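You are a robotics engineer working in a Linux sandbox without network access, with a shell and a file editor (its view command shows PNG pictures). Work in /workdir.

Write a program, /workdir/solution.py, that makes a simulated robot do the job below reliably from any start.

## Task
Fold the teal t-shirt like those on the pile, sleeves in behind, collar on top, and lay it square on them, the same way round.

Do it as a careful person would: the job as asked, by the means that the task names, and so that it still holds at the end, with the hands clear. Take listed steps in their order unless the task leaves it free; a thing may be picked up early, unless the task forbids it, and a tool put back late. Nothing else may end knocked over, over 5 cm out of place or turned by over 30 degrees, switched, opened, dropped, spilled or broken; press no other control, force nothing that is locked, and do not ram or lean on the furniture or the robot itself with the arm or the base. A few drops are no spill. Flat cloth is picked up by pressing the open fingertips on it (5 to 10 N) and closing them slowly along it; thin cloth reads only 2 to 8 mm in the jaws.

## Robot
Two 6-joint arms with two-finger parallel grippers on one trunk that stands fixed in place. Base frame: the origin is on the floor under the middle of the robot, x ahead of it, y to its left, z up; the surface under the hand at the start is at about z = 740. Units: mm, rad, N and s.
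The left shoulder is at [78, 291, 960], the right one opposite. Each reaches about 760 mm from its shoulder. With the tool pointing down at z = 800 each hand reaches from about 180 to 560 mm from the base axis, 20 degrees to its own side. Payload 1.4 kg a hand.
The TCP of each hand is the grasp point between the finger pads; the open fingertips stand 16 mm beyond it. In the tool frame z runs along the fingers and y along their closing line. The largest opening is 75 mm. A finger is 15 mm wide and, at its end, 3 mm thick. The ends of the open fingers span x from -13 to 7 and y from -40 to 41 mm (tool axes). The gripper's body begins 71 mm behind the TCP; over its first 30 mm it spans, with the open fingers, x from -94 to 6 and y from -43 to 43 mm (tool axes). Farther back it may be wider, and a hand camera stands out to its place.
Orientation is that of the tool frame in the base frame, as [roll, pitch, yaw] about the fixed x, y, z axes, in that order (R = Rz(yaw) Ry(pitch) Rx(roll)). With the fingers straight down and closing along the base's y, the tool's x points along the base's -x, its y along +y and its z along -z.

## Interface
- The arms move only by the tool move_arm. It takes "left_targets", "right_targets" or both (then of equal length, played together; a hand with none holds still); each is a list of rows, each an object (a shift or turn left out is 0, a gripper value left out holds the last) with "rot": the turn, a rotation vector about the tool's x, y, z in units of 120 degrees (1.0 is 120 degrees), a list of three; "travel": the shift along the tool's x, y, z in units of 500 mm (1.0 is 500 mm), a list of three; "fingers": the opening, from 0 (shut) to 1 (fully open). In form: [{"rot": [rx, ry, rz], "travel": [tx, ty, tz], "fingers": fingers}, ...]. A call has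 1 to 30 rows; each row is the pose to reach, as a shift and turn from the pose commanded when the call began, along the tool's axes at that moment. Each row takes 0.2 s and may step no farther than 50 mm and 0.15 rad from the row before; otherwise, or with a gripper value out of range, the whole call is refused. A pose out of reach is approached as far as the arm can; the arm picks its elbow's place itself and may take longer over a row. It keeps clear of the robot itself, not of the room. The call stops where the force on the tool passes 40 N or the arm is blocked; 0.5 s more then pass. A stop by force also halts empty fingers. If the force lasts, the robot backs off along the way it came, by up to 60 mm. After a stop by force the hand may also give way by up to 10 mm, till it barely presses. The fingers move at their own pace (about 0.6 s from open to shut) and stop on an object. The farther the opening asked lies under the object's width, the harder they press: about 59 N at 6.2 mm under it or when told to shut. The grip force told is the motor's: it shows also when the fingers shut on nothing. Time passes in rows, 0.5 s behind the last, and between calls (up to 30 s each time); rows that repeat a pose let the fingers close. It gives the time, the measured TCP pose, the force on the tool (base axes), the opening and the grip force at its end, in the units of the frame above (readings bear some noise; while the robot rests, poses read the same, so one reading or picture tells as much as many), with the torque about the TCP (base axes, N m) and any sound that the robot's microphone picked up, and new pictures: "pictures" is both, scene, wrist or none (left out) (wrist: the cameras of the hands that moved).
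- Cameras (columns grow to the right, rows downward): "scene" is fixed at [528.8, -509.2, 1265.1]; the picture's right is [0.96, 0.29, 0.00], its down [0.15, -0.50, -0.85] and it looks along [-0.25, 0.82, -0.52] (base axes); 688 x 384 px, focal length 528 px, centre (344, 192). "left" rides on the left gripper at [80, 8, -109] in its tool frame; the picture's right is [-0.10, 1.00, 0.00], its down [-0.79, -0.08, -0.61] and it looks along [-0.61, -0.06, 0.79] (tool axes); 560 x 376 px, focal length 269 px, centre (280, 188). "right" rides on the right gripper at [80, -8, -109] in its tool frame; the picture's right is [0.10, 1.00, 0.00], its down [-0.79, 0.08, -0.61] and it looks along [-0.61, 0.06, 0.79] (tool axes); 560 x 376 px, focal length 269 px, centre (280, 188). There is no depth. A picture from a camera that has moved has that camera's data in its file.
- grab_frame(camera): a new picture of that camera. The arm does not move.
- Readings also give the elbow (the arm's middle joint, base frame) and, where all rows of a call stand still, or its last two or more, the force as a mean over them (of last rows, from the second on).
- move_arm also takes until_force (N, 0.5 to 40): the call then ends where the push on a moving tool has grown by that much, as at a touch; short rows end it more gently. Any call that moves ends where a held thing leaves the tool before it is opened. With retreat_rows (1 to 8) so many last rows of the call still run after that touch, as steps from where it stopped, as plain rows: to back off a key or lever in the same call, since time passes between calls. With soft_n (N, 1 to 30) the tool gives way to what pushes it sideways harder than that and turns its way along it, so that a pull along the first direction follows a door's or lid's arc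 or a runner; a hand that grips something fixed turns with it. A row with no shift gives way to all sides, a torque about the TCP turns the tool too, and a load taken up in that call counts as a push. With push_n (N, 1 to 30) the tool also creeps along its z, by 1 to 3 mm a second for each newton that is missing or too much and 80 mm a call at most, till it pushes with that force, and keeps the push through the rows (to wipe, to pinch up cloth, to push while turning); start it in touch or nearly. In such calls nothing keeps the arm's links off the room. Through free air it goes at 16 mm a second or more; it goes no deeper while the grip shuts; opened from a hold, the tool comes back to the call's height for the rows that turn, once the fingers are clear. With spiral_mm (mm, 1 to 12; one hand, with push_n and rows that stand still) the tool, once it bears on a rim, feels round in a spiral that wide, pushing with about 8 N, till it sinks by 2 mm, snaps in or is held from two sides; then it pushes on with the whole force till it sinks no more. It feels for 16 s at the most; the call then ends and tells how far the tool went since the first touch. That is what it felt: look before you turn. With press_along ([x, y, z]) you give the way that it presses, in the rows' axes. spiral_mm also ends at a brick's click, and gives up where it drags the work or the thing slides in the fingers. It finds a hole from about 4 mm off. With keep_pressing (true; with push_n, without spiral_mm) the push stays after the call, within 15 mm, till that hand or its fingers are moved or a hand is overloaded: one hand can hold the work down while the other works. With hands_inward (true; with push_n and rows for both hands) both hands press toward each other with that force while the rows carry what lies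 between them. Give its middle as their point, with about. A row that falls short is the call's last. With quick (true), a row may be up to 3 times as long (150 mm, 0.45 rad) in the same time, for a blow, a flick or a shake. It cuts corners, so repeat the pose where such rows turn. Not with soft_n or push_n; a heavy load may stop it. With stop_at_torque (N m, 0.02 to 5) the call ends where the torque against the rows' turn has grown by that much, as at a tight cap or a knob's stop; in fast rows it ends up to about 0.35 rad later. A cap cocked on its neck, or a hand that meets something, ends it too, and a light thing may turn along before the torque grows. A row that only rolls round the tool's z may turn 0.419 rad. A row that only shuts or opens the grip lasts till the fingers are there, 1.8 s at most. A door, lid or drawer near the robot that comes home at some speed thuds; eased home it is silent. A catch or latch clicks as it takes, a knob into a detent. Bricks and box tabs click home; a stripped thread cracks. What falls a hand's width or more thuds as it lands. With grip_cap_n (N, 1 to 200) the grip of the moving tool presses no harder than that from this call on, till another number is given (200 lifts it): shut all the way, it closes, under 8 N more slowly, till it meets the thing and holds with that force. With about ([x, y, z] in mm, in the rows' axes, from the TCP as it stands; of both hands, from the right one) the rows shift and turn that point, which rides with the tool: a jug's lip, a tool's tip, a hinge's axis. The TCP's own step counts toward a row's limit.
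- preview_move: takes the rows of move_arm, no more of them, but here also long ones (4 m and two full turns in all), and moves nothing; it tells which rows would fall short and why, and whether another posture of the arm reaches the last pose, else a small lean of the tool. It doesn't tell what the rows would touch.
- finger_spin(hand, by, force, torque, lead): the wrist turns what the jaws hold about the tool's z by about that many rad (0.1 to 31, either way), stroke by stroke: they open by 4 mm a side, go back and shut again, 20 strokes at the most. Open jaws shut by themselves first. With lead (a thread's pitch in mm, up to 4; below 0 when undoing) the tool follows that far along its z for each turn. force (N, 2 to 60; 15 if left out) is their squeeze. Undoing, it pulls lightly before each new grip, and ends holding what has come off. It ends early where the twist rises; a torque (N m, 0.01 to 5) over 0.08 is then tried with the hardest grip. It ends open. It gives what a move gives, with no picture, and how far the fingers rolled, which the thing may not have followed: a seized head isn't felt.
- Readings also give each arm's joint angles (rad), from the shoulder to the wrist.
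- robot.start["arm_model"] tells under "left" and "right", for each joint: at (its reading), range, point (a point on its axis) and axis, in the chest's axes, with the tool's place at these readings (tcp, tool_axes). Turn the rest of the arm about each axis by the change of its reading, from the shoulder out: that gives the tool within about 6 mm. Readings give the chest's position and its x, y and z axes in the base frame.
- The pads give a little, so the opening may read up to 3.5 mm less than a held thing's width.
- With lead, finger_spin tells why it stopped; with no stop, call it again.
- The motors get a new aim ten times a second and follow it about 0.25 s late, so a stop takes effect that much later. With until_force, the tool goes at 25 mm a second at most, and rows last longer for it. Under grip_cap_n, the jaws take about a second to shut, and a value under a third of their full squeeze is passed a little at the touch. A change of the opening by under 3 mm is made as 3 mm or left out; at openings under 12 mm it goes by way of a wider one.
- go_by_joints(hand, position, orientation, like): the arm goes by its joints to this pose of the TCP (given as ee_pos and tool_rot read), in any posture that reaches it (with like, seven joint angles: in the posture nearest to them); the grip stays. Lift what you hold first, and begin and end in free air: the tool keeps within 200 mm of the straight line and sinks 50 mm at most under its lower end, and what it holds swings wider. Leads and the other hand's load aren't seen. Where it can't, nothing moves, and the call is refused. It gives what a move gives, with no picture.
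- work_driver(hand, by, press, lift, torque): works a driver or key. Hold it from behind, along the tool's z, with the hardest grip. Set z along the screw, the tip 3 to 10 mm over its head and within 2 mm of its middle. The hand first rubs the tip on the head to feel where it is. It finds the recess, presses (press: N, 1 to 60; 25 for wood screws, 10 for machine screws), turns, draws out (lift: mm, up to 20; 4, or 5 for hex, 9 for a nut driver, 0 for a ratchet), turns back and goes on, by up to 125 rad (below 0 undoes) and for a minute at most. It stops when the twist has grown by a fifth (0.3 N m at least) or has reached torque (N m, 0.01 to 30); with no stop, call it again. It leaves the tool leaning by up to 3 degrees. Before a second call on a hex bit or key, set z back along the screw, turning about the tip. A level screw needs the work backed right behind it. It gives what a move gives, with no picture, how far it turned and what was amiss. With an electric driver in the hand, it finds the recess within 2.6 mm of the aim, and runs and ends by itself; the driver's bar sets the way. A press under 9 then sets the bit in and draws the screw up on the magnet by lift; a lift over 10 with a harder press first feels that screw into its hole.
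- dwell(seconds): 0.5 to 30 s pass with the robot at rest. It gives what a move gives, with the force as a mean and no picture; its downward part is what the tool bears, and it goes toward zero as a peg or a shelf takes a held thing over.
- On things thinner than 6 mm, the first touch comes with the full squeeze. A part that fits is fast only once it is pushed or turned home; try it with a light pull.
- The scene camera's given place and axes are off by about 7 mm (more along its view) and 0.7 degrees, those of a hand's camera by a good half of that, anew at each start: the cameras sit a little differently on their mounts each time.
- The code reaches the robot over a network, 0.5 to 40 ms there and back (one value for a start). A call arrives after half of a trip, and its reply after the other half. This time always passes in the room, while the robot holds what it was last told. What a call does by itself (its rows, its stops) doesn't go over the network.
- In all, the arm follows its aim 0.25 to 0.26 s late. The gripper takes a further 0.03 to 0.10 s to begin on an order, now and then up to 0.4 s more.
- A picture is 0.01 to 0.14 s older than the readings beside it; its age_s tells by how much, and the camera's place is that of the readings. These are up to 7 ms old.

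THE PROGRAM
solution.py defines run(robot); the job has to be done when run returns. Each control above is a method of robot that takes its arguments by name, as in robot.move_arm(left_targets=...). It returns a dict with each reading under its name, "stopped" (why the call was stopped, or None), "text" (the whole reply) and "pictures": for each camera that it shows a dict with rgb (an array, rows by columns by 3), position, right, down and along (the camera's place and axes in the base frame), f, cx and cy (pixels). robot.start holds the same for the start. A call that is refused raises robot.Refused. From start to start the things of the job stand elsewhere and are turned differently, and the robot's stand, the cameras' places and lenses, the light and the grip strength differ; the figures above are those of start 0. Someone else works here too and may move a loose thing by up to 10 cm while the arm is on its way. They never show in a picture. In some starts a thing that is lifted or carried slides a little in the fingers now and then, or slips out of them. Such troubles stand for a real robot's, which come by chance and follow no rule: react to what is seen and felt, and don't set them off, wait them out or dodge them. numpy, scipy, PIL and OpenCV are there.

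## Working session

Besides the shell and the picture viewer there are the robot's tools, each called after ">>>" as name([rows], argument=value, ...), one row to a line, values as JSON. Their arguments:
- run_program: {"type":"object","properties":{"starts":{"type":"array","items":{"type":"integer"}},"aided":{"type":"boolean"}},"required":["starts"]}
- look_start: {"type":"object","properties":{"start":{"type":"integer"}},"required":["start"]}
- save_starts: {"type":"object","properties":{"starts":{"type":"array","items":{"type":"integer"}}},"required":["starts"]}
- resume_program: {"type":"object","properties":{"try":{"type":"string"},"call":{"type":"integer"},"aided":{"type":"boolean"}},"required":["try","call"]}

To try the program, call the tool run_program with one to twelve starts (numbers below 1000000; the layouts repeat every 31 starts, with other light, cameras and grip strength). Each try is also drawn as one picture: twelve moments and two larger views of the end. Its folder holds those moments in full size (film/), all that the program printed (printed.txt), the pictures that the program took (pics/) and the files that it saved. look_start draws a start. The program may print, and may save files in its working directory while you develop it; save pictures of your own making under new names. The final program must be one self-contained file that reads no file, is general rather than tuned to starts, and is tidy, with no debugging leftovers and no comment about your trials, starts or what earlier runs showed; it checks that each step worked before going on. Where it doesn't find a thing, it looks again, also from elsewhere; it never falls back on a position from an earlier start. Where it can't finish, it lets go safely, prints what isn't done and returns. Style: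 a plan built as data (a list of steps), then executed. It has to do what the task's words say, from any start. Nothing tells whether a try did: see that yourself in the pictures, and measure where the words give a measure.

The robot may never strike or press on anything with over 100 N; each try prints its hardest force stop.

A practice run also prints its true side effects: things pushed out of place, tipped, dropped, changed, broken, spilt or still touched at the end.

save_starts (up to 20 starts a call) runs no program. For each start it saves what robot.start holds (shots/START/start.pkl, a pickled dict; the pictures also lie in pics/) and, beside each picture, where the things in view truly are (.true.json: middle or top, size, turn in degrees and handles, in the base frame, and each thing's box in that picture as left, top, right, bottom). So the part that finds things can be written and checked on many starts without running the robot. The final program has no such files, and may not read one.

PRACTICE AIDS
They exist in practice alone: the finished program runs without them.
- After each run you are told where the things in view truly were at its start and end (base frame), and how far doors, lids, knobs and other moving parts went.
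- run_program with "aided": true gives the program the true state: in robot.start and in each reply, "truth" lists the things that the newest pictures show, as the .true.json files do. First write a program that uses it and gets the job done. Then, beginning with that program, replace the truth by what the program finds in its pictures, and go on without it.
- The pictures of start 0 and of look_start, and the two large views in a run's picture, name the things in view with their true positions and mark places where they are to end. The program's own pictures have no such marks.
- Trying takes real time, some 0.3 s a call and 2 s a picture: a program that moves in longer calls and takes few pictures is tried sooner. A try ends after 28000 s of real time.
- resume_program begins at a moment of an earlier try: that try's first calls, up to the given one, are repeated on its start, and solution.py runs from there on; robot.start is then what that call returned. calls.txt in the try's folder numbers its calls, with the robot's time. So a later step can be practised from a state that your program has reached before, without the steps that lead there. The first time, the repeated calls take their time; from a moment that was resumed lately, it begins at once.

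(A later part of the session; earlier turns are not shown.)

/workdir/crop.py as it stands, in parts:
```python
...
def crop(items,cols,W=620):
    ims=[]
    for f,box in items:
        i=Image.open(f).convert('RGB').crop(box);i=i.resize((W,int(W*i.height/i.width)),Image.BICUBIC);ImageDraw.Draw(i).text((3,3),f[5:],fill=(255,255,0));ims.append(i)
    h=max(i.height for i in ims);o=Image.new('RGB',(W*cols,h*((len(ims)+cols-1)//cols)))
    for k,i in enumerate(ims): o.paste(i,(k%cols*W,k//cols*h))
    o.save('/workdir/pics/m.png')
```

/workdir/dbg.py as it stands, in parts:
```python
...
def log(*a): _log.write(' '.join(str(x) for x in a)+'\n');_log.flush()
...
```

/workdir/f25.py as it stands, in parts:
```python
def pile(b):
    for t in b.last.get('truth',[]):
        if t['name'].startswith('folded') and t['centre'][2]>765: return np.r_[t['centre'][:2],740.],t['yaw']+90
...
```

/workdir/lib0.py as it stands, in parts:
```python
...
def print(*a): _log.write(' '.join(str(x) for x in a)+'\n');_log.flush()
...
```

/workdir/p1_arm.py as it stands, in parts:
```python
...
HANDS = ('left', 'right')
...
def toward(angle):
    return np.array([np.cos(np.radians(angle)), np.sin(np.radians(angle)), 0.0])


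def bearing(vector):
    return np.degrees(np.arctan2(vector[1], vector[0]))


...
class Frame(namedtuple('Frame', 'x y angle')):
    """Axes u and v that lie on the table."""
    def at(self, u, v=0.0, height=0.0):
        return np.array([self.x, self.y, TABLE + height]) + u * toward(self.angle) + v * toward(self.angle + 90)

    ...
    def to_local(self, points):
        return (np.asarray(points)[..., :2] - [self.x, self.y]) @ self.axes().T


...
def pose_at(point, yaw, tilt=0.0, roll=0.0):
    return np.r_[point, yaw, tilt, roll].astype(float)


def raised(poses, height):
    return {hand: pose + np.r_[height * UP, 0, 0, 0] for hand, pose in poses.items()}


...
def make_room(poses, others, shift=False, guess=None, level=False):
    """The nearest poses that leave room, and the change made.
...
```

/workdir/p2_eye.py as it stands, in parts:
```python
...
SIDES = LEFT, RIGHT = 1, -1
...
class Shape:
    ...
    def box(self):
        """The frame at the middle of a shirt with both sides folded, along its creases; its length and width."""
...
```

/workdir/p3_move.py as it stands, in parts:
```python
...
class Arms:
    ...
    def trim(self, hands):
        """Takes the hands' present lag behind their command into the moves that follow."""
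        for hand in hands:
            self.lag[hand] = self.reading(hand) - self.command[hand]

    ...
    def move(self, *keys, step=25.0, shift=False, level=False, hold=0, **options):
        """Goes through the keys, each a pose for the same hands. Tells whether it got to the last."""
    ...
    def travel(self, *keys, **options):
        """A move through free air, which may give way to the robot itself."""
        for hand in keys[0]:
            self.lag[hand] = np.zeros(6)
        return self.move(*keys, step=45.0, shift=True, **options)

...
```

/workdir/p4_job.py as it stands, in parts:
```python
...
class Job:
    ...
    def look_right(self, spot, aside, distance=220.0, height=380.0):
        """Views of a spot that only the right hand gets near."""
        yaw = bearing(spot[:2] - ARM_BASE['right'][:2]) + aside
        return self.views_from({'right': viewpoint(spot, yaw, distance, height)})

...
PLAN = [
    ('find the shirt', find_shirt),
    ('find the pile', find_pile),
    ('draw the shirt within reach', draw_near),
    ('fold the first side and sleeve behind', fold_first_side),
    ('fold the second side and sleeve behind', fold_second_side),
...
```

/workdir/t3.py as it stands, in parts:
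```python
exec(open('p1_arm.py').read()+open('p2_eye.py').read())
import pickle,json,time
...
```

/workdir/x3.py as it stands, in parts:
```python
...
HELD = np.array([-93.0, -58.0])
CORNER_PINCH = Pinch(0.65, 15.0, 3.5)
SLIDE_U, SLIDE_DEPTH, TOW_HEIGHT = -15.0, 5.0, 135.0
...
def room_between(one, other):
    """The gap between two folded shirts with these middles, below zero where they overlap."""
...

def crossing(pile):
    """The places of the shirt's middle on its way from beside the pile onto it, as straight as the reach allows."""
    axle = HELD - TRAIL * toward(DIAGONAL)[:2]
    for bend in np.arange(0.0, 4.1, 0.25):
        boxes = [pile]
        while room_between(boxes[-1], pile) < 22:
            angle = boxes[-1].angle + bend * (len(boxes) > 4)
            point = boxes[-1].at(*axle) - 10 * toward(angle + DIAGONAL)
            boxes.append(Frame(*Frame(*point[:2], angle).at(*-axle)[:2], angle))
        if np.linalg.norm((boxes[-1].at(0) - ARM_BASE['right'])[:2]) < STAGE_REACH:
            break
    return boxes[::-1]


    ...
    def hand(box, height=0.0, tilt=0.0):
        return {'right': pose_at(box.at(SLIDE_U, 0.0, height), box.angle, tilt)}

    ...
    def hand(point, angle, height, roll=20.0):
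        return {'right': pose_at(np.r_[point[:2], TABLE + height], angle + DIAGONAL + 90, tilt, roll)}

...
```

```bash
cd /workdir; cat mont.py crop.py | head -40; python3 mont.py 4 400 runs/053_start22/I{2,3,4,5,6,7}_scene.jpg runs/053_start22/I{5,6}_right.jpg runs/053_start18/I{1,2,3,4,5}_scene.jpg runs/053_start18/I{3,4,5}_right.jpg; grep -A22 'STEP I' runs/053_start22/log.txt | cut -c1-150
```

```text
import sys
from PIL import Image,ImageDraw
def mont(files,out,cols=3,w=460):
    ims=[]
    for f in files:
        i=Image.open(f).convert('RGB');h=int(w*376/560);i=i.resize((w,int(w*i.height/i.width)),Image.LANCZOS)
        c=Image.new('RGB',(w,max(h,i.height)));c.paste(i,(0,0));ImageDraw.Draw(c).text((3,3),f.split('/')[-1],fill=(255,255,0));ims.append(c)
    h=max(i.height for i in ims)
    o=Image.new('RGB',(w*cols,h*((len(ims)+cols-1)//cols)))
    for k,i in enumerate(ims): o.paste(i,(k%cols*w,k//cols*h))
    o.save(out)
if __name__=='__main__':
    mont(sys.argv[3:],'/workdir/pics/m.png',int(sys.argv[1]),int(sys.argv[2]))
import sys
from PIL import Image,ImageDraw
def crop(items,cols,W=620):
    ims=[]
    for f,box in items:
        i=Image.open(f).convert('RGB').crop(box);i=i.resize((W,int(W*i.height/i.width)),Image.BICUBIC);ImageDraw.Draw(i).text((3,3),f[5:],fill=(255,255,0));ims.append(i)
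    h=max(i.height for i in ims);o=Image.new('RGB',(W*cols,h*((len(ims)+cols-1)//cols)))
    for k,i in enumerate(ims): o.paste(i,(k%cols*W,k//cols*h))
    o.save('/workdir/pics/m.png')
STEP I lay
   c62 t136   | l 513,227,944,-89,35,2 lag -0,1,1,0,0,0 F-3,-1,-0 g75.0
   c63 t139   | r 622,-273,847,-18,23,11 lag -1,1,5,0,0,0 F-0,0,2 g48.9
   c64 t141 [I0]  | r 632,-274,796,-18,23,10 lag 0,0,8,-0,0,0 F-2,-1,2 g48.9
  undisturbed False
   c65 t142   | r 619,-275,863,-18,24,11 lag -2,-1,-8,0,-1,-0 F-1,0,-2 g48.9
   c66 t145 [I1]  | l 575,-2,1027,-60,49,9 lag -1,3,3,-0,0,-0 F-9,4,-4 g75.0 | r 577,-326,1017,57,34,-15 lag 1,0,-4,-0,-0,0 F-2,-0,-2 g74.9
  locate 3 [ 420.6 -373.5   36.6  220.9   90.9   98.4  204.7   80.8   92.9] m0.88 box [ 682.7 -173.9   36.   233.2  181.6]
   c67 t148   | r 623,-275,851,-18,24,11 lag 0,0,9,0,1,0 F-1,-0,0 g48.9
   c68 t149 [I2]  | r 629,-276,795,-18,22,10 lag -2,-1,8,0,0,0 F-3,-0,0 g48.9
  undisturbed False
   c69 t151   | r 636,-276,767,-18,22,10 lag 3,-1,8,0,0,0 F-2,-0,0 g48.9
   c70 t152   | r 632,-275,745,-18,21,10 lag 5,-1,25,-0,1,0 F-8,-1,7 g48.9
   c71 t154 [I3]  | r 641,-268,746,-17,23,12 lag 13,6,26,1,3,2 F-5,-0,6 g7.1
  cross [ 682.7 -173.9   36. ] [ 715.1 -198.5   48.1] held [-95.5 -56.1] tilt 19 n 30
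   c72 t156 [I4]  | r 644,-235,851,-19,24,20 lag -5,-3,-16,-0,-2,-1 F0,-0,-1 g7.0
   c73 t158 [I5]  | r 559,-348,861,-51,17,18 lag -7,4,-11,1,-2,-1 F2,1,-1 g6.9
   c74 t160 [I6]  | r 477,-369,875,-74,19,19 lag -0,2,-2,1,-0,-1 F6,-2,-1 g6.9
   c75 t162 [I7]  | r 401,-378,814,-81,20,35 lag 1,1,3,1,0,-0 F3,0,0 g6.9
   c76 t163 [I8]  | r 392,-379,797,-81,20,36 lag 2,1,4,1,1,0 F1,1,2 g6.9
   c77 t169   | r 391,-379,797,-81,20,36 lag 2,0,4,1,1,0 F-1,1,1 g22.8
   c78 t170   | r 370,-372,825,-81,20,36 lag 4,-2,2,0,0,0 F3,-1,-2 g22.8
   c79 t171   | r 364,-370,899,-81,19,35 lag -2,-0,-4,0,-0,-0 F2,0,-2 g22.8Traceback (most recent call last):
  File "/workdir/mont.py", line 13, in <module>
    mont(sys.argv[3:],'/workdir/pics/m.png',int(sys.argv[1]),int(sys.argv[2]))
    ~~~~^^^^^^^^^^^^^^^^^^^^^^^^^^^^^^^^^^^^^^^^^^^^^^^^^^^^^^^^^^^^^^^^^^^^^^
  File "/workdir/mont.py", line 6, in mont
    i=Image.open(f).convert('RGB');h=int(w*376/560);i=i.resize((w,int(w*i.height/i.width)),Image.LANCZOS)
      ~~~~~~~~~~^^^
    fp = builtins.open(filename, "rb")
FileNotFoundError: [Errno 2] No such file or directory: 'runs/053_start22/I2_scene.jpg'
```

View /workdir/pics/m.png

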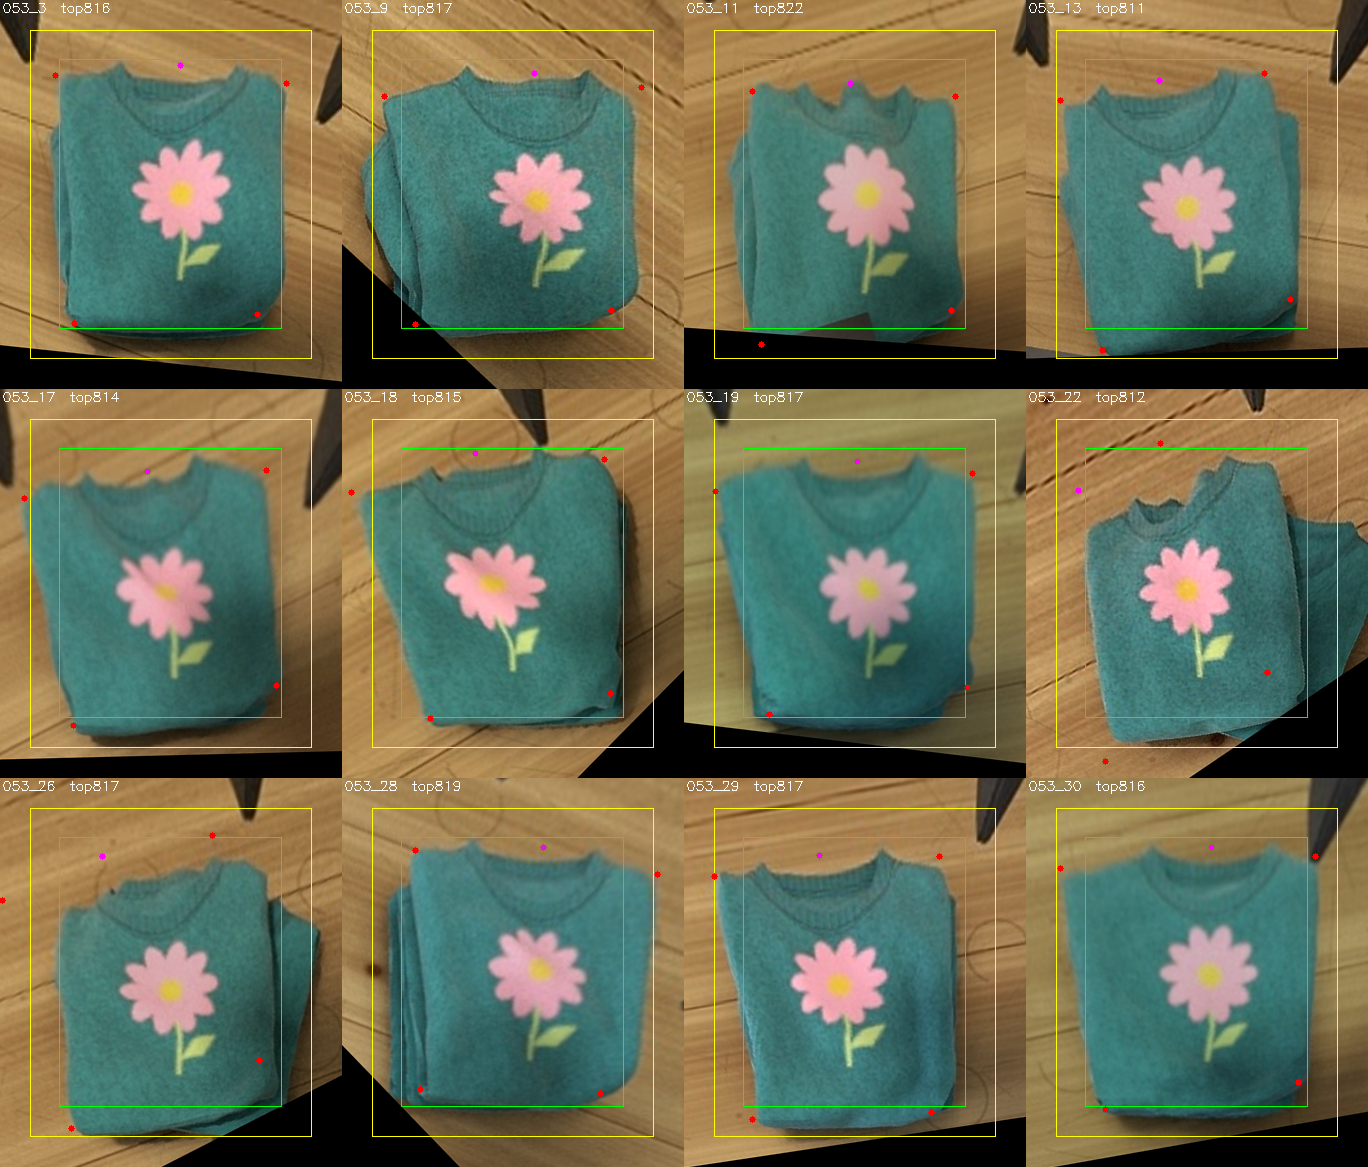

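```bash
cd /workdir; python3 mont.py 4 400 runs/053_start22/I{3,4,5,6}_scene.jpg runs/053_start22/I{4,5,6,7}_right.jpg $(ls runs/053_start18/I*_scene.jpg | head -4) $(ls runs/053_start18/I*_right.jpg | sed -n 3,6p) && echo ok
```

```text
ok
```

View /workdir/pics/m.png

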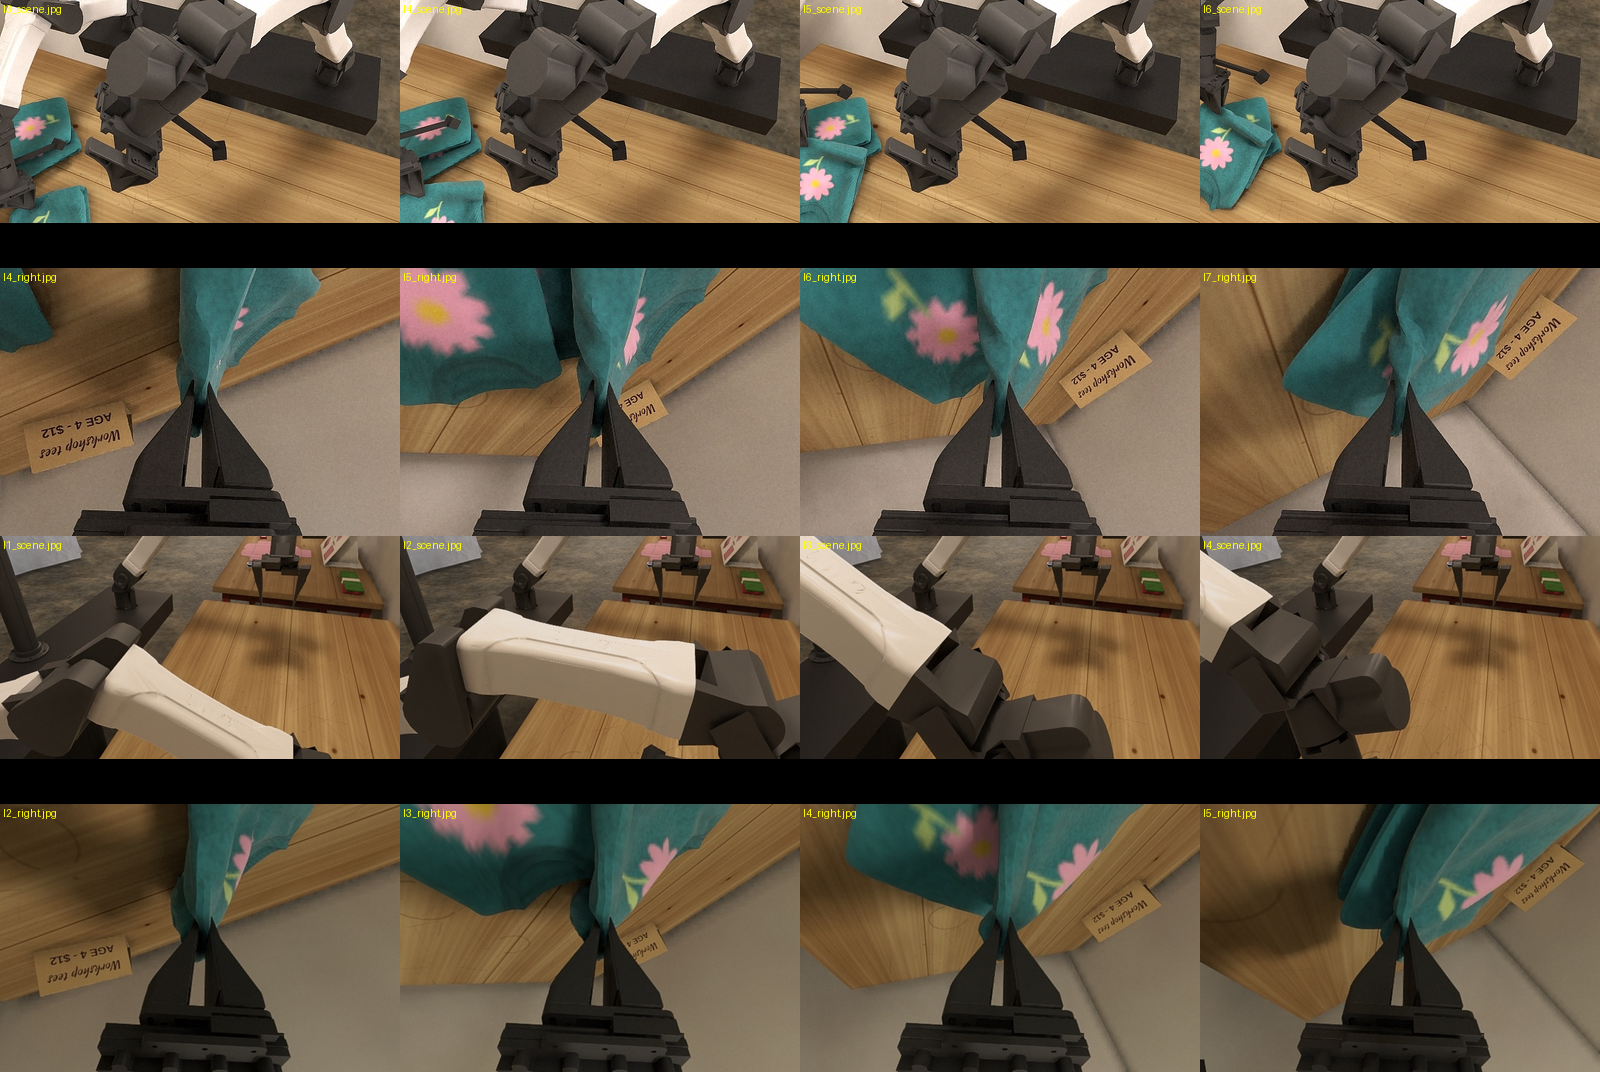

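```bash
cd /workdir; python3 - <<'E'
from crop import crop
crop([('runs/053_start22/I3_scene.jpg',(120,20,420,340)),('runs/053_start18/F1_scene.jpg',(0,0,688,384)),('runs/053_start3/F1_scene.jpg',(0,0,688,384)),('runs/053_start3/F4_left.jpg',(0,0,560,376))],2,640)
E
python3 - <<'E'
import json,glob
for n in range(31):
    fs=glob.glob(f'/workdir/shots/{n}/pics/*.true.json')
    if n==0: print(fs, open(fs[0]).read()[:900])
E
grep -h -m1 'piles [0-9]' runs/05[0-3]_*/log.txt | sed 's/.*piles//' | sort -u | tr '\n' ';'
```

```text
['/workdir/shots/0/pics/000_scene.true.json', '/workdir/shots/0/pics/000_right.true.json', '/workdir/shots/0/pics/000_left.true.json'] {"time_s": 0.0, "things": [{"name": "teal t-shirt", "centre": [488.0, 23.0, 742.0], "corners": [[236.0, 156.0, 742.0], [282.0, -174.0, 742.0], [637.0, -211.0, 743.0], [567.0, 289.0, 743.0]], "top_z": 749.0, "own_corners": [[236.0, 156.0, 742.0], [282.0, -174.0, 742.0], [637.0, -211.0, 743.0], [567.0, 289.0, 743.0]], "lies_open": 1.0, "neck": [689.0, 51.0, 742.0], "box": [236, 221, 619, 384]}, {"name": "folded teal t-shirt", "centre": [380.0, -452.0, 771.0], "size": [189.0, 229.0, 21.0], "yaw": -90.0, "tilt": 0, "foot_top_z": [761.0, 782.0]}, {"name": "folded teal t-shirt", "centre": [390.0, -449.0, 750.0], "size": [189.0, 229.0, 21.0], "yaw": -92.0, "tilt": 0, "foot_top_z": [738.0, 762.0]}]}
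 281,-466,-17 291,-465,-19; 325,-325,10 336,-313,7; 329,-536,-26 338,-532,-29; 373,-301,7 385,-292,4; 373,-413,-11 383,-415,-13; 379,-407,-12 389,-409,-15; 388,-578,27 394,-574,24; 392,-545,-6 402,-548,-8; 394,-312,-10 404,-315,-13; 409,-442,-11 418,-444,-14; 419,-449,-4 429,-450,-7; 419,-483,22 427,-475,20; 420,-410,0 430,-407,-2; 429,-432,30 435,-427,28; 439,-493,4 450,-487,1; 451,-367,-16 460,-366,-19; 452,-422,-18 461,-420,-21; 454,-630,22 462,-621,19; 457,-308,-30 466,-305,-33; 461,-310,21 469,-301,18; 480,-586,-12; 482,-442,-10 491,-444,-13; 497,-367,-19 506,-365,-21; 498,-373,-26 507,-368,-28; 498,-509,34 503,-504,31;
```

View /workdir/pics/m.png

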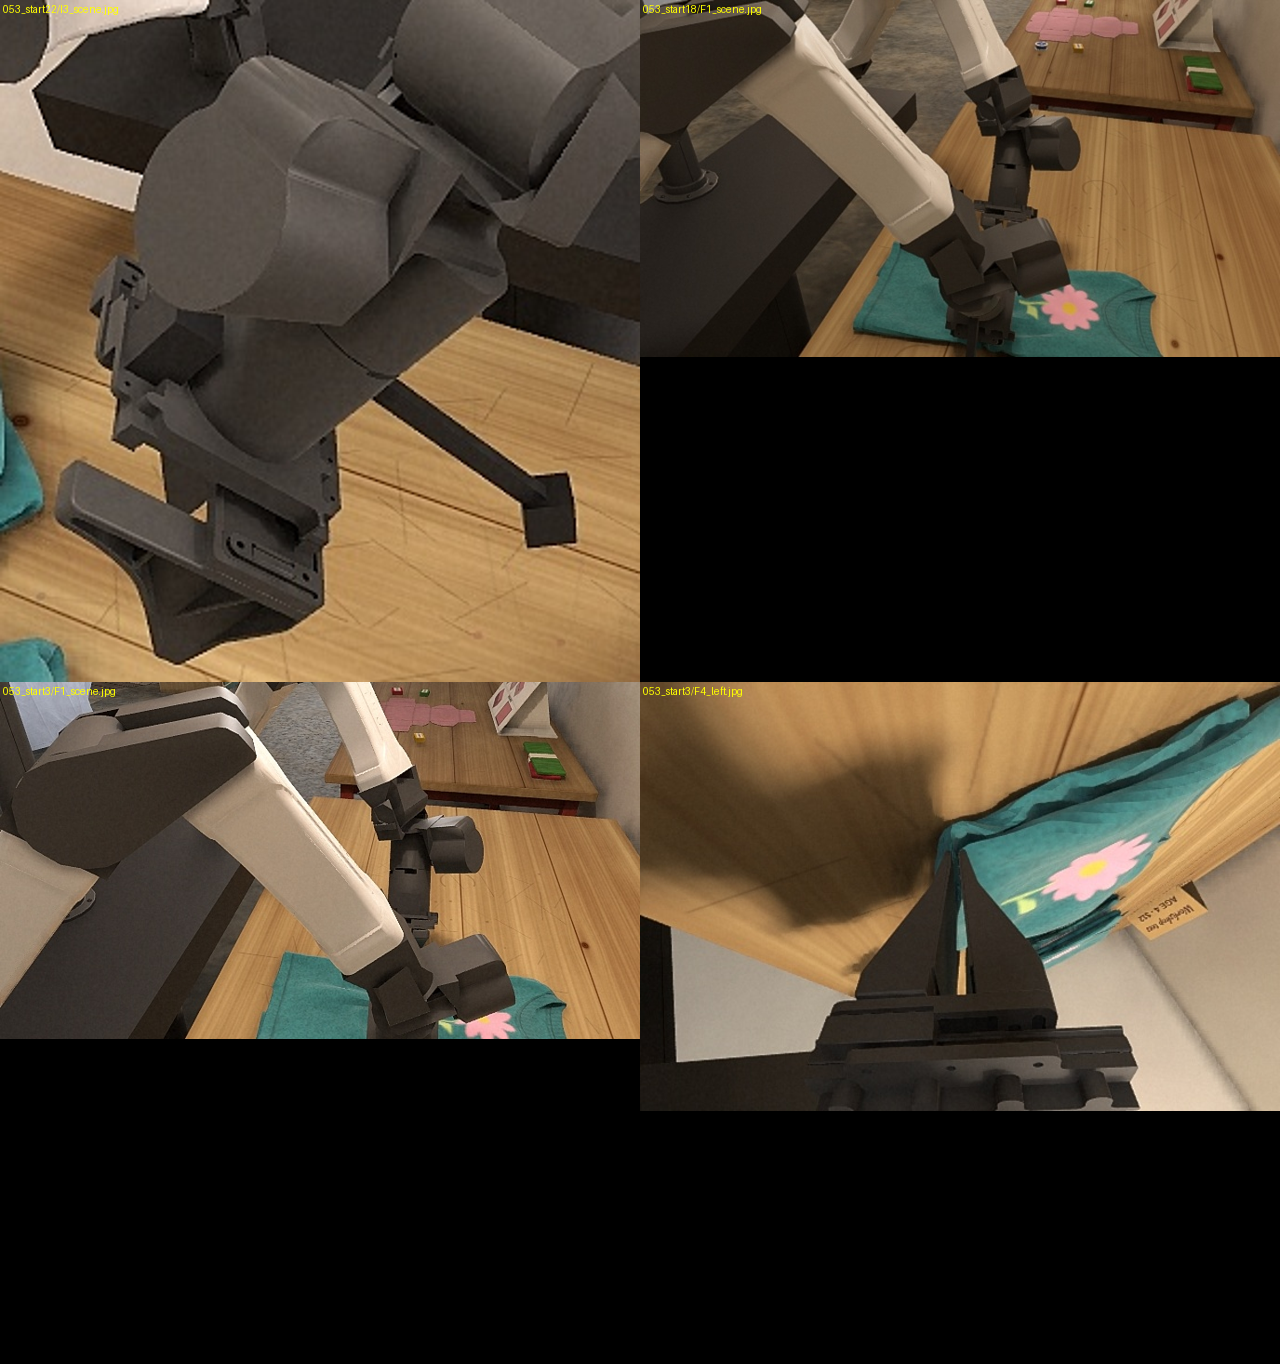

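```bash
cd /workdir; cat mk.py dry.py; cat > x4.py <<'E'

WATCHING=0
def truth_piles(job,ref,tag):
    job.look_right(ref.at(0), 10, 240, 400)
    log('  PILES',tag,*[np.r_[ref.to_local(np.array(_T[k]['centre'])),_T[k]['yaw']+90-ref.angle,_T[k].get('tilt',0)] for k in('top','low') if k in _T])
    t=_T['top'];return Frame(*t['centre'][:2],t['yaw']+90)
def experiment(job):
    arms=job.arms;ref=job.pile.box()[0];box=truth_piles(job,ref,'start')
    def shifted(box,du,dv,da): return Frame(*box.at(du,dv)[:2],box.angle+da)
    def stroke(box,end,hand,down):
        arms.travel(raised(hand(box,1),100),fingers=1);arms.move(raised(hand(box,1),45),hold=1);arms.trim(['right'])
        arms.move(raised(hand(box,1),down),step=14.,hold=1,pictures='both')
        arms.move(*[raised(hand(Frame(*b),0),down) for b in np.linspace(box,end,6)],step=12.,hold=1,pictures='both')
        arms.move(raised(hand(end,1),down+5),raised(hand(end,1),110))
    top=lambda b,off:{'right':pose_at(b.at(0,0,42),b.angle)}
    left_front=lambda b,off,u=0:{'right':pose_at(b.at(u,95+8+25*off,14),b.angle-90,38)}
    right_back=lambda b,off,u=0:{'right':pose_at(b.at(u,-95-8-25*off,9),b.angle-90,0)}
    far_back=lambda b,off:{'right':pose_at(b.at(115+8+30*off,0,9),b.angle,0)}
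    near_front=lambda b,off:{'right':pose_at(b.at(-115-8-25*off,0,14),b.angle,38)}
    stroke(box,shifted(box,-30,-70,10),top,-15);box=truth_piles(job,box,'top drag -30,-70,10')
    stroke(box,shifted(box,0,-60,0),left_front,0);box=truth_piles(job,box,'left front 0,-60,0')
    stroke(box,shifted(box,-50,100,0),lambda b,o:right_back(b,o,45),0);box=truth_piles(job,box,'right back -50,100,0')
    stroke(box,shifted(box,-60,0,0),far_back,0);box=truth_piles(job,box,'far back -60,0,0')
    stroke(box,shifted(box,100,-20,-12),near_front,0);box=truth_piles(job,box,'near front 100,-20,-12')
PLAN[2:]=[('experiment',experiment)]
E
./mk.py x=x4.py; grep -l '420,-410,0\|439,-493,4\|419,-483,22\|452,-422' runs/05[0-3]_*/log.txt | head; for d in runs/049_* runs/05[01]_*; do echo -n "${d##*start}:$(grep -h -m1 'piles [0-9]' $d/log.txt | sed 's/.*piles //' | cut -d' ' -f1) "; done
```

```text
#!/usr/bin/env python3
# mk.py final | [nopics] [last=N] [x=extra.py] [RUNGLOB:STEP ...]
import sys,glob,zlib,base64
src=''.join(open(f).read() for f in sorted(glob.glob('/workdir/p[0-9]_*.py')));a=sys.argv[1:]
if 'final' not in a:
    st=[base64.b64encode(zlib.compress(open(f,'rb').read())).decode() for x in a if ':' in x for f in glob.glob('/workdir/runs/%s/state%s.pkl'%tuple(x.split(':')))]
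    last=[x[5:] for x in a if x.startswith('last=')]
    src+=''.join(open(x[2:]).read() for x in a if x.startswith('x='))
    src+='\nSTATES=%r\nPICS=%r\nLAST=%s\n'%(st,'nopics' not in a,last[0] if last else None)+open('/workdir/dbg.py').read();print(len(st),'states')
compile(src,'s','exec');open('/workdir/solution.py','w').write(src)
# dry run of the first steps against saved pictures is not possible; this only checks the motion layer
import sys,pickle as pk,os
os.makedirs('/tmp/d',exist_ok=True);os.chdir('/tmp/d')
exec(open('/workdir/solution.py').read())
class Fake:
    class Refused(Exception): pass
    def __init__(s,n): s.start=pk.load(open(f'/workdir/shots/{n}/start.pkl','rb'));s.c=dict(s.start)
    def grab_frame(s,camera): return {"pictures":{camera:{"rgb":np.zeros((4,4,3),"u1")}}}
    def move_arm(s,**k):
        s.c=dict(s.c);s.c['pictures']={}
        for h in HANDS:
            if h+'_targets' in k:
                rows=k[h+'_targets'];T=np.array([[0,0,0]]+[r['travel'] for r in rows])*500;W=Rotation.from_rotvec(np.array([[0,0,0]]+[r['rot'] for r in rows])*np.radians(120))
                assert np.linalg.norm(np.diff(T,axis=0),axis=1).max()<50 and (W[:-1].inv()*W[1:]).magnitude().max()<.15
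                R=Rotation.from_euler('xyz',s.c[h+'_tool_rot']);s.c[h+'_ee_pos']=s.c[h+'_ee_pos']+R.apply(T[-1]);s.c[h+'_tool_rot']=(R*W[-1]).as_euler('xyz');n=len(rows)
                if 'fingers' in rows[-1]: s.c[h+'_finger_gap']=max(4,75*rows[-1]['fingers'])
        s.c['clock']+=.2*n+.5
        return s.c
import json
from importlib import import_module
sys.path.insert(0,'/workdir');tframe=import_module('v0').tframe
for n in map(int,sys.argv[1:]):
    log('START',n);f=Fake(n);job=Job(Spy(f));t=[t for t in json.load(open(f'/workdir/shots/{n}/pics/000_left.true.json'))['things'] if 'own_corners' in t][0];o,a=tframe(t);job.shirt=Shape(FLAT,Frame(*o,np.degrees(a)))
    PP={7:(388,-578,27),17:(329,-536,-26),19:(480,-586,-12),0:(380,-452,0),1:(409,-442,-11),2:(432,-429,-27),3:(461,-310,21),4:(429,-439,22),5:(452,-422,-18),6:(420,-410,0),8:(394,-436,28),9:(498,-509,34),10:(394,-312,-10),11:(281,-466,-17),12:(447,-378,20),13:(325,-325,10),14:(373,-301,7),15:(451,-367,-16),16:(392,-545,-6),18:(457,-308,-30),20:(429,-432,30),21:(373,-413,-11),23:(379,-361,-23),24:(439,-493,4),25:(419,-483,22),26:(497,-367,-19),27:(419,-449,-4),29:(482,-442,-10),30:(379,-407,-12),22:(498,-373,-26),28:(454,-630,22)}
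    job.pile=Shape(PILE,Frame(*Frame(*PP.get(n,PP[0])).at(-332)[:2],PP.get(n,PP[0])[2]));Job.locate=lambda s,v,g,o:g
    if os.environ.get('G'): job.shirt=Shape(BUNDLE,Frame(65,0,0))
    Job.spots_shirt=lambda s,v,g:[setattr(s,'shirt',g)];flower_in_place=lambda *a:True;Job.undisturbed=lambda s,v:True;seat_cameras=lambda *a:0
    execute(job,[_wrap(i,*s) for i,s in enumerate(PLAN) if i in((7,8,9) if os.environ.get('G') else (0,2,3,4,5,7,8,9))])
0 states
runs/050_start5/log.txt
runs/050_start6/log.txt
runs/051_start24/log.txt
runs/051_start25/log.txt
runs/051_start5/log.txt
0:380,-452,0 11:281,-466,-17 12:447,-378,20 13:325,-325,10 16:392,-545,-6 18:457,-308,-30 2:432,-429,-27 23:379,-361,-23 26:497,-367,-19 4:429,-439,22 8:394,-436,28 9:498,-509,34 1:409,-442,-11 10:394,-312,-10 14:373,-301,7 15:451,-367,-16 17:329,-536,-26 19:480,-586,-12 20:429,-432,30 21:373,-413,-11 3:461,-310,21 5:452,-422,-18 6:420,-410,0 7:388,-578,27 13:325,-325,10 16:392,-545,-6 18:457,-308,-30 19:480,-586,-12 22:498,-373,-26 24:439,-493,4 25:419,-483,22 26:497,-367,-19 27:419,-449,-4 28:454,-630,22 5:452,-422,-18 9:498,-509,34 
```

>>> run_program(starts=[29,6,27,5], aided=true)

```text
start 29: the program ran to its end; ended at 85 s after 37 calls; force stops 1, the hardest at 56 N; side effects: kid pile was pushed out of place; picture: runs/054_start29/film.png
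truly, at the start (base frame, mm): teal t-shirt middle [471.0, 99.0, 742.0], its own corners (two of the hem, then the upper outer ends) [[253.0, 282.0, 742.0], [228.0, -50.0, 742.0], [567.0, -162.0, 743.0], [604.0, 342.0, 743.0]], the middle of its top edge [673.0, 83.0, 742.0], 100% lying open; folded teal t-shirt middle [482.0, -442.0, 771.0], turned -100.0 degrees; folded teal t-shirt middle [491.0, -444.0, 750.0], turned -103.0 degrees
truly, at the end (base frame, mm): teal t-shirt middle [471.0, 99.0, 742.0], its own corners (two of the hem, then the upper outer ends) [[253.0, 282.0, 742.0], [228.0, -50.0, 742.0], [567.0, -162.0, 743.0], [604.0, 342.0, 743.0]], the middle of its top edge [673.0, 83.0, 742.0], 100% lying open; folded teal t-shirt middle [405.0, -443.0, 750.0], turned -97.0 degrees; folded teal t-shirt middle [434.0, -434.0, 771.0], turned -96.0 degrees

start 6: the program ran to its end; ended at 80 s after 37 calls; force stops 1, the hardest at 40 N; side effects: kid pile was pushed out of place; picture: runs/054_start6/film.png
truly, at the start (base frame, mm): teal t-shirt middle [518.0, -87.0, 742.0], its own corners (two of the hem, then the upper outer ends) [[295.0, 90.0, 742.0], [279.0, -242.0, 742.0], [620.0, -345.0, 743.0], [645.0, 159.0, 743.0]], the middle of its top edge [721.0, -97.0, 742.0], 100% lying open; folded teal t-shirt middle [420.0, -410.0, 771.0], turned -90.0 degrees; folded teal t-shirt middle [430.0, -407.0, 750.0], turned -92.0 degrees
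truly, at the end (base frame, mm): teal t-shirt middle [518.0, -87.0, 742.0], its own corners (two of the hem, then the upper outer ends) [[295.0, 90.0, 742.0], [279.0, -242.0, 742.0], [620.0, -345.0, 743.0], [645.0, 159.0, 743.0]], the middle of its top edge [721.0, -97.0, 742.0], 100% lying open; folded teal t-shirt middle [369.0, -469.0, 771.0], turned -86.0 degrees; folded teal t-shirt middle [363.0, -465.0, 750.0], turned -86.0 degrees

start 27: the program ran to its end; ended at 80 s after 37 calls; force stops 2, the hardest at 40 N; side effects: kid pile was pushed out of place; picture: runs/054_start27/film.png
truly, at the start (base frame, mm): teal t-shirt middle [489.0, 1.0, 742.0], its own corners (two of the hem, then the upper outer ends) [[211.0, 65.0, 742.0], [340.0, -242.0, 742.0], [692.0, -187.0, 743.0], [496.0, 278.0, 742.0]], the middle of its top edge [676.0, 80.0, 742.0], 100% lying open; folded teal t-shirt middle [419.0, -449.0, 771.0], turned -94.0 degrees; folded teal t-shirt middle [429.0, -450.0, 750.0], turned -97.0 degrees
truly, at the end (base frame, mm): teal t-shirt middle [489.0, 1.0, 742.0], its own corners (two of the hem, then the upper outer ends) [[211.0, 65.0, 742.0], [340.0, -242.0, 742.0], [692.0, -187.0, 743.0], [496.0, 278.0, 742.0]], the middle of its top edge [676.0, 80.0, 742.0], 100% lying open; folded teal t-shirt middle [348.0, -479.0, 771.0], turned -90.0 degrees; folded teal t-shirt middle [344.0, -481.0, 750.0], turned -90.0 degrees

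start 5: the program ran to its end; ended at 82 s after 37 calls; force stops 0; side effects: kid pile was pushed out of place; picture: runs/054_start5/film.png
truly, at the start (base frame, mm): teal t-shirt middle [524.0, 79.0, 742.0], its own corners (two of the hem, then the upper outer ends) [[251.0, 163.0, 742.0], [358.0, -153.0, 742.0], [713.0, -123.0, 743.0], [551.0, 355.0, 743.0]], the middle of its top edge [716.0, 144.0, 742.0], 100% lying open; folded teal t-shirt middle [452.0, -422.0, 771.0], turned -108.0 degrees; folded teal t-shirt middle [461.0, -420.0, 750.0], turned -111.0 degrees
truly, at the end (base frame, mm): teal t-shirt middle [524.0, 79.0, 742.0], its own corners (two of the hem, then the upper outer ends) [[251.0, 163.0, 742.0], [358.0, -153.0, 742.0], [713.0, -123.0, 743.0], [551.0, 355.0, 743.0]], the middle of its top edge [716.0, 144.0, 742.0], 100% lying open; folded teal t-shirt middle [333.0, -399.0, 771.0], turned -102.0 degrees; folded teal t-shirt middle [347.0, -411.0, 750.0], turned -102.0 degrees
```

```bash
cd /workdir; grep -h 'PILES\|NOTE\|FAIL' runs/054_*/log.txt | cut -c1-200; grep -A60 'STEP C' runs/054_start6/log.txt | grep ' c[0-9]' | cut -c1-120
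```

```text
  PILES start [-3.4 -0.   0.7  0. ] [ 6.6 -0.2 -2.3  0. ]
  PILES top drag -30,-70,10 [-20.2 -54.5   6.    0. ] [ -7.3 -38.6   2.    0. ]
  PILES left front 0,-60,0 [  0. -57.   1.   0.] [ 14.5 -43.5  -3.    0. ]
  PILES right back -50,100,0 [-32.3  89.8   1.    0. ] [-11.4  88.7   0.    0. ]
  PILES far back -60,0,0 [-59.3  -2.9   1.    0. ] [-37.3  -2.4   0.    0. ]
  NOTE 35 ['stopped in row 13 (right hand): the force on the tool passed its limit at 40 N (the readings are from after the stop); the commanded pose is now the measured one']
  NOTE 36 ['stopped in row 3 (right hand): the force on the tool passed its limit at 40 N (the readings are from after the stop); the commanded pose is now the measured one']
  PILES near front 100,-20,-12 [46.7 -5.1 -5.   0. ] [42.6 -6.7 -5.   0. ]
  PILES start [-1.7 -4.3  1.1  0. ] [ 7.5 -4.5 -1.9  0. ]
  PILES top drag -30,-70,10 [-19.2 -52.1   1.    0. ] [ -9.  -52.4  -2.    0. ]
  PILES left front 0,-60,0 [  0.8 -49.5   0.    0. ] [ 10.9 -49.9  -3.    0. ]
  PILES right back -50,100,0 [-28.5  90.7   1.    0. ] [-13.1  83.    1.    0. ]
  PILES far back -60,0,0 [-61.9   2.4   0.    0. ] [-48.8  -4.8   0.    0. ]
  NOTE 35 ["stopped in row 17 (right hand): the force on the tool passed its limit at 56 N (the readings are from after the stop) (hand on the robot's body); the commanded pose is now the measured one
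  PILES near front 100,-20,-12 [61.4  8.6  2.   0. ] [33.9 -4.3  1.   0. ]
  PILES start [-6.   1.2  0.6  0. ] [ 1.9  6.  -2.4  0. ]
  PILES top drag -30,-70,10 [-20.  -51.7   4.    0. ] [ -7.3 -39.2   1.    0. ]
  PILES left front 0,-60,0 [  6.5 -46.8   1.    0. ] [ 19.4 -36.4  -2.    0. ]
  PILES right back -50,100,0 [-37.4  90.9   2.    0. ] [-17.4  84.2   0.    0. ]
  PILES far back -60,0,0 [-69.8   2.7   2.    0. ] [-49.8  -5.6   0.    0. ]
  NOTE 33 ["right hand out of reach, approached as far as the arm can: row 1 (row 1: the arm would meet the robot's body; short by 6.0 mm and 0.035 rad)"]
  NOTE 34 ["right hand out of reach, approached as far as the arm can: row 1 (row 1: the arm would meet the robot's body; short by 13.0 mm and 0.07 rad)"]
  NOTE 35 ["right hand out of reach, approached as far as the arm can: row 1 (row 1: the arm would meet the robot's body; short by 11.0 mm and 0.07 rad)"]
  PILES near front 100,-20,-12 [ 4.9  0.8 -3.   0. ] [20.6 -8.9 -3.   0. ]
  PILES start [-4.8 -0.5 -0.4  0. ] [ 5.2  2.5 -2.4  0. ]
  PILES top drag -30,-70,10 [-21. -57.   6.   0.] [ -2. -28.   1.   0.]
  PILES left front 0,-60,0 [  3.7 -69.8   2.    0. ] [ 24.6 -43.8  -3.    0. ]
  PILES right back -50,100,0 [-29.6  83.9   1.    0. ] [-0.9 87.  -2.   0. ]
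  PILES far back -60,0,0 [-69.7  -5.2   3.    0. ] [-40.4   0.3   0.    0. ]
  NOTE 35 ['stopped in row 15 (right hand): the force on the tool passed its limit at 40 N (the readings are from after the stop); the commanded pose is now the measured one']
  PILES near front 100,-20,-12 [ 67.3 -10.2  -8.    0. ] [62.3 -5.1 -8.   0. ]
   c7 t18 [C0]  | r 295,-394,1034,-7,12,0 lag 3,-0,-0,-0,0,0 F2,-1,2 g75.2
   c8 t19   | r 419,-409,882,-0,0,0 lag -1,1,0,-0,0,0 F-6,0,-2 g75.2
   c9 t21   | r 424,-410,834,-0,1,-0 lag 4,-0,7,-0,1,0 F0,0,1 g75.2
   c10 t22 [C1]  | r 424,-411,776,-0,1,-0 lag 8,-1,16,-0,2,-0 F-1,1,8 g75.2
   c11 t25 [C2]  | r 400,-468,776,10,1,0 lag 15,11,17,0,2,0 F3,3,7 g74.4
   c12 t27   | r 384,-477,876,10,-2,1 lag -1,3,-9,-0,-1,1 F-0,0,-1 g75.2
   c13 t29 [C3]  | r 289,-394,1030,-7,11,-0 lag 0,-1,-4,-0,-1,-0 F0,0,-1 g75.2
   c14 t32   | r 382,-341,854,-84,38,0 lag -3,-2,0,0,-0,0 F-1,-1,0 g75.2
   c15 t33   | r 385,-340,802,-84,38,0 lag -1,-1,4,0,-0,0 F0,-1,2 g75.2
   c16 t35 [C4]  | r 386,-339,752,-84,38,-0 lag -0,0,2,0,-0,0 F-1,-1,0 g75.2
   c17 t37 [C5]  | r 395,-420,750,-84,38,-1 lag -1,3,1,0,-0,-0 F1,1,-1 g75.2
   c18 t39   | r 390,-398,854,-84,38,-1 lag -3,1,-5,0,-1,-1 F-0,-1,-2 g75.2
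   c19 t42 [C6]  | r 270,-429,1035,-17,12,-0 lag -2,1,1,-0,0,-0 F-2,2,-2 g75.2
   c20 t45   | r 451,-633,849,-82,11,5 lag -3,6,5,0,0,0 F-8,8,-1 g75.2
   c21 t46   | r 472,-655,803,-82,15,6 lag -0,1,7,0,1,0 F-6,4,1 g75.2
   c22 t48 [C7]  | r 473,-658,750,-82,14,5 lag 1,-1,6,-0,0,0 F-9,8,1 g75.2
   c23 t51 [C8]  | r 415,-558,743,-83,3,1 lag 10,-18,1,-0,4,2 F4,-5,0 g75.2
   c24 t53   | r 405,-565,844,-82,-1,-2 lag -4,0,-7,0,-0,-1 F-4,3,-2 g75.2
   c25 t55 [C9]  | r 291,-482,1033,-25,12,-0 lag 2,-1,-2,-1,-0,-0 F2,0,1 g75.2
   c26 t58   | r 517,-435,853,8,5,-1 lag -3,-2,5,-1,0,0 F-10,2,-0 g75.2
   c27 t59   | r 518,-434,801,9,2,-1 lag -1,-1,7,-0,1,-0 F-5,1,-0 g75.2
   c28 t60 [C10]  | r 522,-434,749,9,1,-0 lag 1,-2,8,-0,1,0 F-6,0,1 g75.2
   c29 t64 [C11]  | r 447,-444,741,9,2,-0 lag 14,2,-0,0,2,-0 F5,-0,-0 g75.2
   c30 t66   | r 461,-442,842,9,-2,1 lag -1,-0,-9,-0,-1,1 F7,-1,0 g75.2
   c31 t68 [C12]  | r 243,-421,1033,-17,12,-0 lag 1,-3,-1,0,-0,-0 F-0,1,-2 g75.2
   c32 t70   | r 155,-502,852,12,38,-0 lag -2,2,-2,-0,-0,-0 F2,-1,1 g75.2
   c33 t71   | r 155,-502,798,15,40,7 lag -2,2,-0,-0,0,-0 F1,5,1 g75.2
   c34 t73 [C13]  | r 160,-508,756,12,35,9 lag 2,-3,3,0,0,-0 F-0,-1,1 g75.2
   c35 t76 [C14]  | r 223,-486,755,3,32,1 lag 0,0,0,0,0,0 F-0,-0,-0 g75.2
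   c36 t78   | r 255,-473,859,0,38,-0 lag -2,1,-5,-0,-0,-0 F1,1,-3 g75.2
   c37 t80 [C15]  | r 184,-415,1024,-25,15,-0 lag -0,2,-3,0,0,0 F-2,0,-2 g75.2
```

```bash
cd /workdir; cat > w3.py <<'E'
exec(''.join(open(f).read() for f in ('p1_arm.py','p2_eye.py','p3_move.py')))
exec(open('x3.py').read().split('def crossing')[0].replace('CORNER_PINCH','#'))
np.set_printoptions(linewidth=200,suppress=True,precision=0)
PP={7:(388,-578,27),17:(329,-536,-26),19:(480,-586,-12),0:(380,-452,0),1:(409,-442,-11),2:(432,-429,-27),3:(461,-310,21),4:(429,-439,22),5:(452,-422,-18),6:(420,-410,0),8:(394,-436,28),9:(498,-509,34),10:(394,-312,-10),11:(281,-466,-17),12:(447,-378,20),13:(325,-325,10),14:(373,-301,7),15:(451,-367,-16),16:(392,-545,-6),18:(457,-308,-30),20:(429,-432,30),21:(373,-413,-11),23:(379,-361,-23),24:(439,-493,4),25:(419,-483,22),26:(497,-367,-19),27:(419,-449,-4),29:(482,-442,-10),30:(379,-407,-12),22:(498,-373,-26),28:(454,-630,22)}
def arc(s,g,t):
    d=g.angle-s.angle;c=g.at(0)-s.at(0)
    return Frame(*(s.at(0)+np.linalg.norm(c)*t*np.sinc(t*d/360)/np.sinc(d/360)*toward(bearing(c)+(t-1)*d/2))[:2],s.angle+t*d)
if __name__=='__main__':
  for L in (Frame(335,0,0),Frame(350,-40,10),Frame(350,-80,15),Frame(350,-110,22),Frame(370,-110,22),Frame(350,-150,30)):
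    st=Frame(*L.at(270)[:2],L.angle)
    gaps={n:min(room_between(arc(Frame(*p),L,t),st) for t in np.linspace(0,1,30)) for n,p in PP.items()}
    be=[bearing(L.at(0)-Frame(*p).at(0))-(L.angle+p[2])/2-90 for p in PP.values()]
    print(L,'stage',np.array(st),'gaps',np.sort(list(gaps.values()))[:8],'beta',np.sort(be)[[0,1,2,-4,-3,-2,-1]])
    for yaw,tilt in((90,35),(75,32)):
      o=[]
      for u,h,roll in((270-105,-15,0),(270-95,110,15),(30,130,20),(-105,56,30)):
        P={hand:pose_at(L.at(u,s*75,h),L.angle-s*yaw,tilt,s*roll) for hand,s in zip(HANDS,SIDES)}
        o.append(make_room(P,{},level=roll==0)[1])
      print('   ',yaw,*o)
E
python3 w3.py
```

```text
Frame(x=335, y=0, angle=0) stage [605.   0.   0.] gaps [-59. -54. -50. -35. -35. -35. -34. -26.] beta [-8. -7. -6. 26. 33. 37. 37.]
    90 [0. 0. 0. 0. 0. 0.] [0. 0. 0. 0. 0. 0.] [0. 0. 0. 0. 0. 0.] [-21.  14. -19.  21.  14.  19.]
    75 [0. 0. 0. 0. 0. 0.] [0. 0. 0. 0. 0. 0.] [-0.  0. -0.  0.  0.  0.] [ -6. -10. -43.   6. -10.  43.]
Frame(x=350, y=-40, angle=10) stage [616.   7.  10.] gaps [-43. -40. -40. -22. -22. -21. -20. -10.] beta [-15. -14. -13.  20.  29.  32.  32.]
    90 [0. 0. 0. 0. 0. 0.] [0. 0. 0. 0. 0. 0.] [0. 0. 0. 0. 0. 0.] [-23.  31. -20.   0.   4.  14.]
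    75 [0. 0. 0. 0. 0. 0.] [0. 0. 0. 0. 0. 0.] [-0.  0. -0.  0.  0.  0.] [  1. -32. -34.   5.   5.  14.]
Frame(x=350, y=-80, angle=15) stage [611. -10.  15.] gaps [-44. -40. -40. -20. -19. -17. -16.  -7.] beta [-18. -17. -14.  20.  29.  32.  33.]
    90 [0. 0. 0. 0. 0. 0.] [0. 0. 0. 0. 0. 0.] [0. 0. 0. 0. 0. 0.] [-32.  26. -20.   0.   5.  11.]
    75 [0. 0. 0. 0. 0. 0.] [0. 0. 0. 0. 0. 0.] [-0.  0. -0.  0.  0.  0.] [  6. -32. -33.  -1.   3.  11.]
Frame(x=350, y=-110, angle=22) stage [600.  -9.  22.] gaps [-38. -37. -35. -16. -12. -11. -11.   1.] beta [-23. -20. -17.  18.  28.  31.  32.]
    90 [0. 0. 0. 0. 0. 0.] [0. 0. 0. 0. 0. 0.] [0. 0. 0. 0. 0. 0.] [  2. -31. -40.  -2.  -3.   8.]
    75 [0. 0. 0. 0. 0. 0.] [0. 0. 0. 0. 0. 0.] [-0.  0. -0.  0.  0.  0.] [ 11. -32. -31.   0.   6.   7.]
Frame(x=370, y=-110, angle=22) stage [620.  -9.  22.] gaps [-34. -29. -27.  -6.  -4.  -4.  -3.   7.] beta [-28. -22. -21.  14.  25.  28.  28.]
    90 [ 0.  0.  0. -7. -4. -0.] [0. 0. 0. 0. 0. 0.] [0. 0. 0. 0. 0. 0.] [  2. -26. -30.  -1.  -5.   0.]
    75 [0. 0. 0. 0. 0. 0.] [0. 0. 0. 0. 0. 0.] [-0.  0. -0.  0.  0.  0.] [  9. -26. -18.   0.   4.   2.]
Frame(x=350, y=-150, angle=30) stage [584. -15.  30.] gaps [-37. -33. -33. -11.  -6.  -5.  -5.   2.] beta [-28. -23. -20.  18.  29.  32.  34.]
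    90 [ 0.  0.  0. -2. -6. -0.] [ 0.  0.  0. -0. -0.  0.] [ 0.  0.  0. -3. -8.  1.] [  1. -29. -42.  -7. -21.   5.]
    75 [0. 0. 0. 0. 0. 0.] [0. 0. 0. 0. 0. 0.] [-0.  0. -0.  0.  0.  0.] [  8. -30. -32.  -3.  -4.   6.]
```

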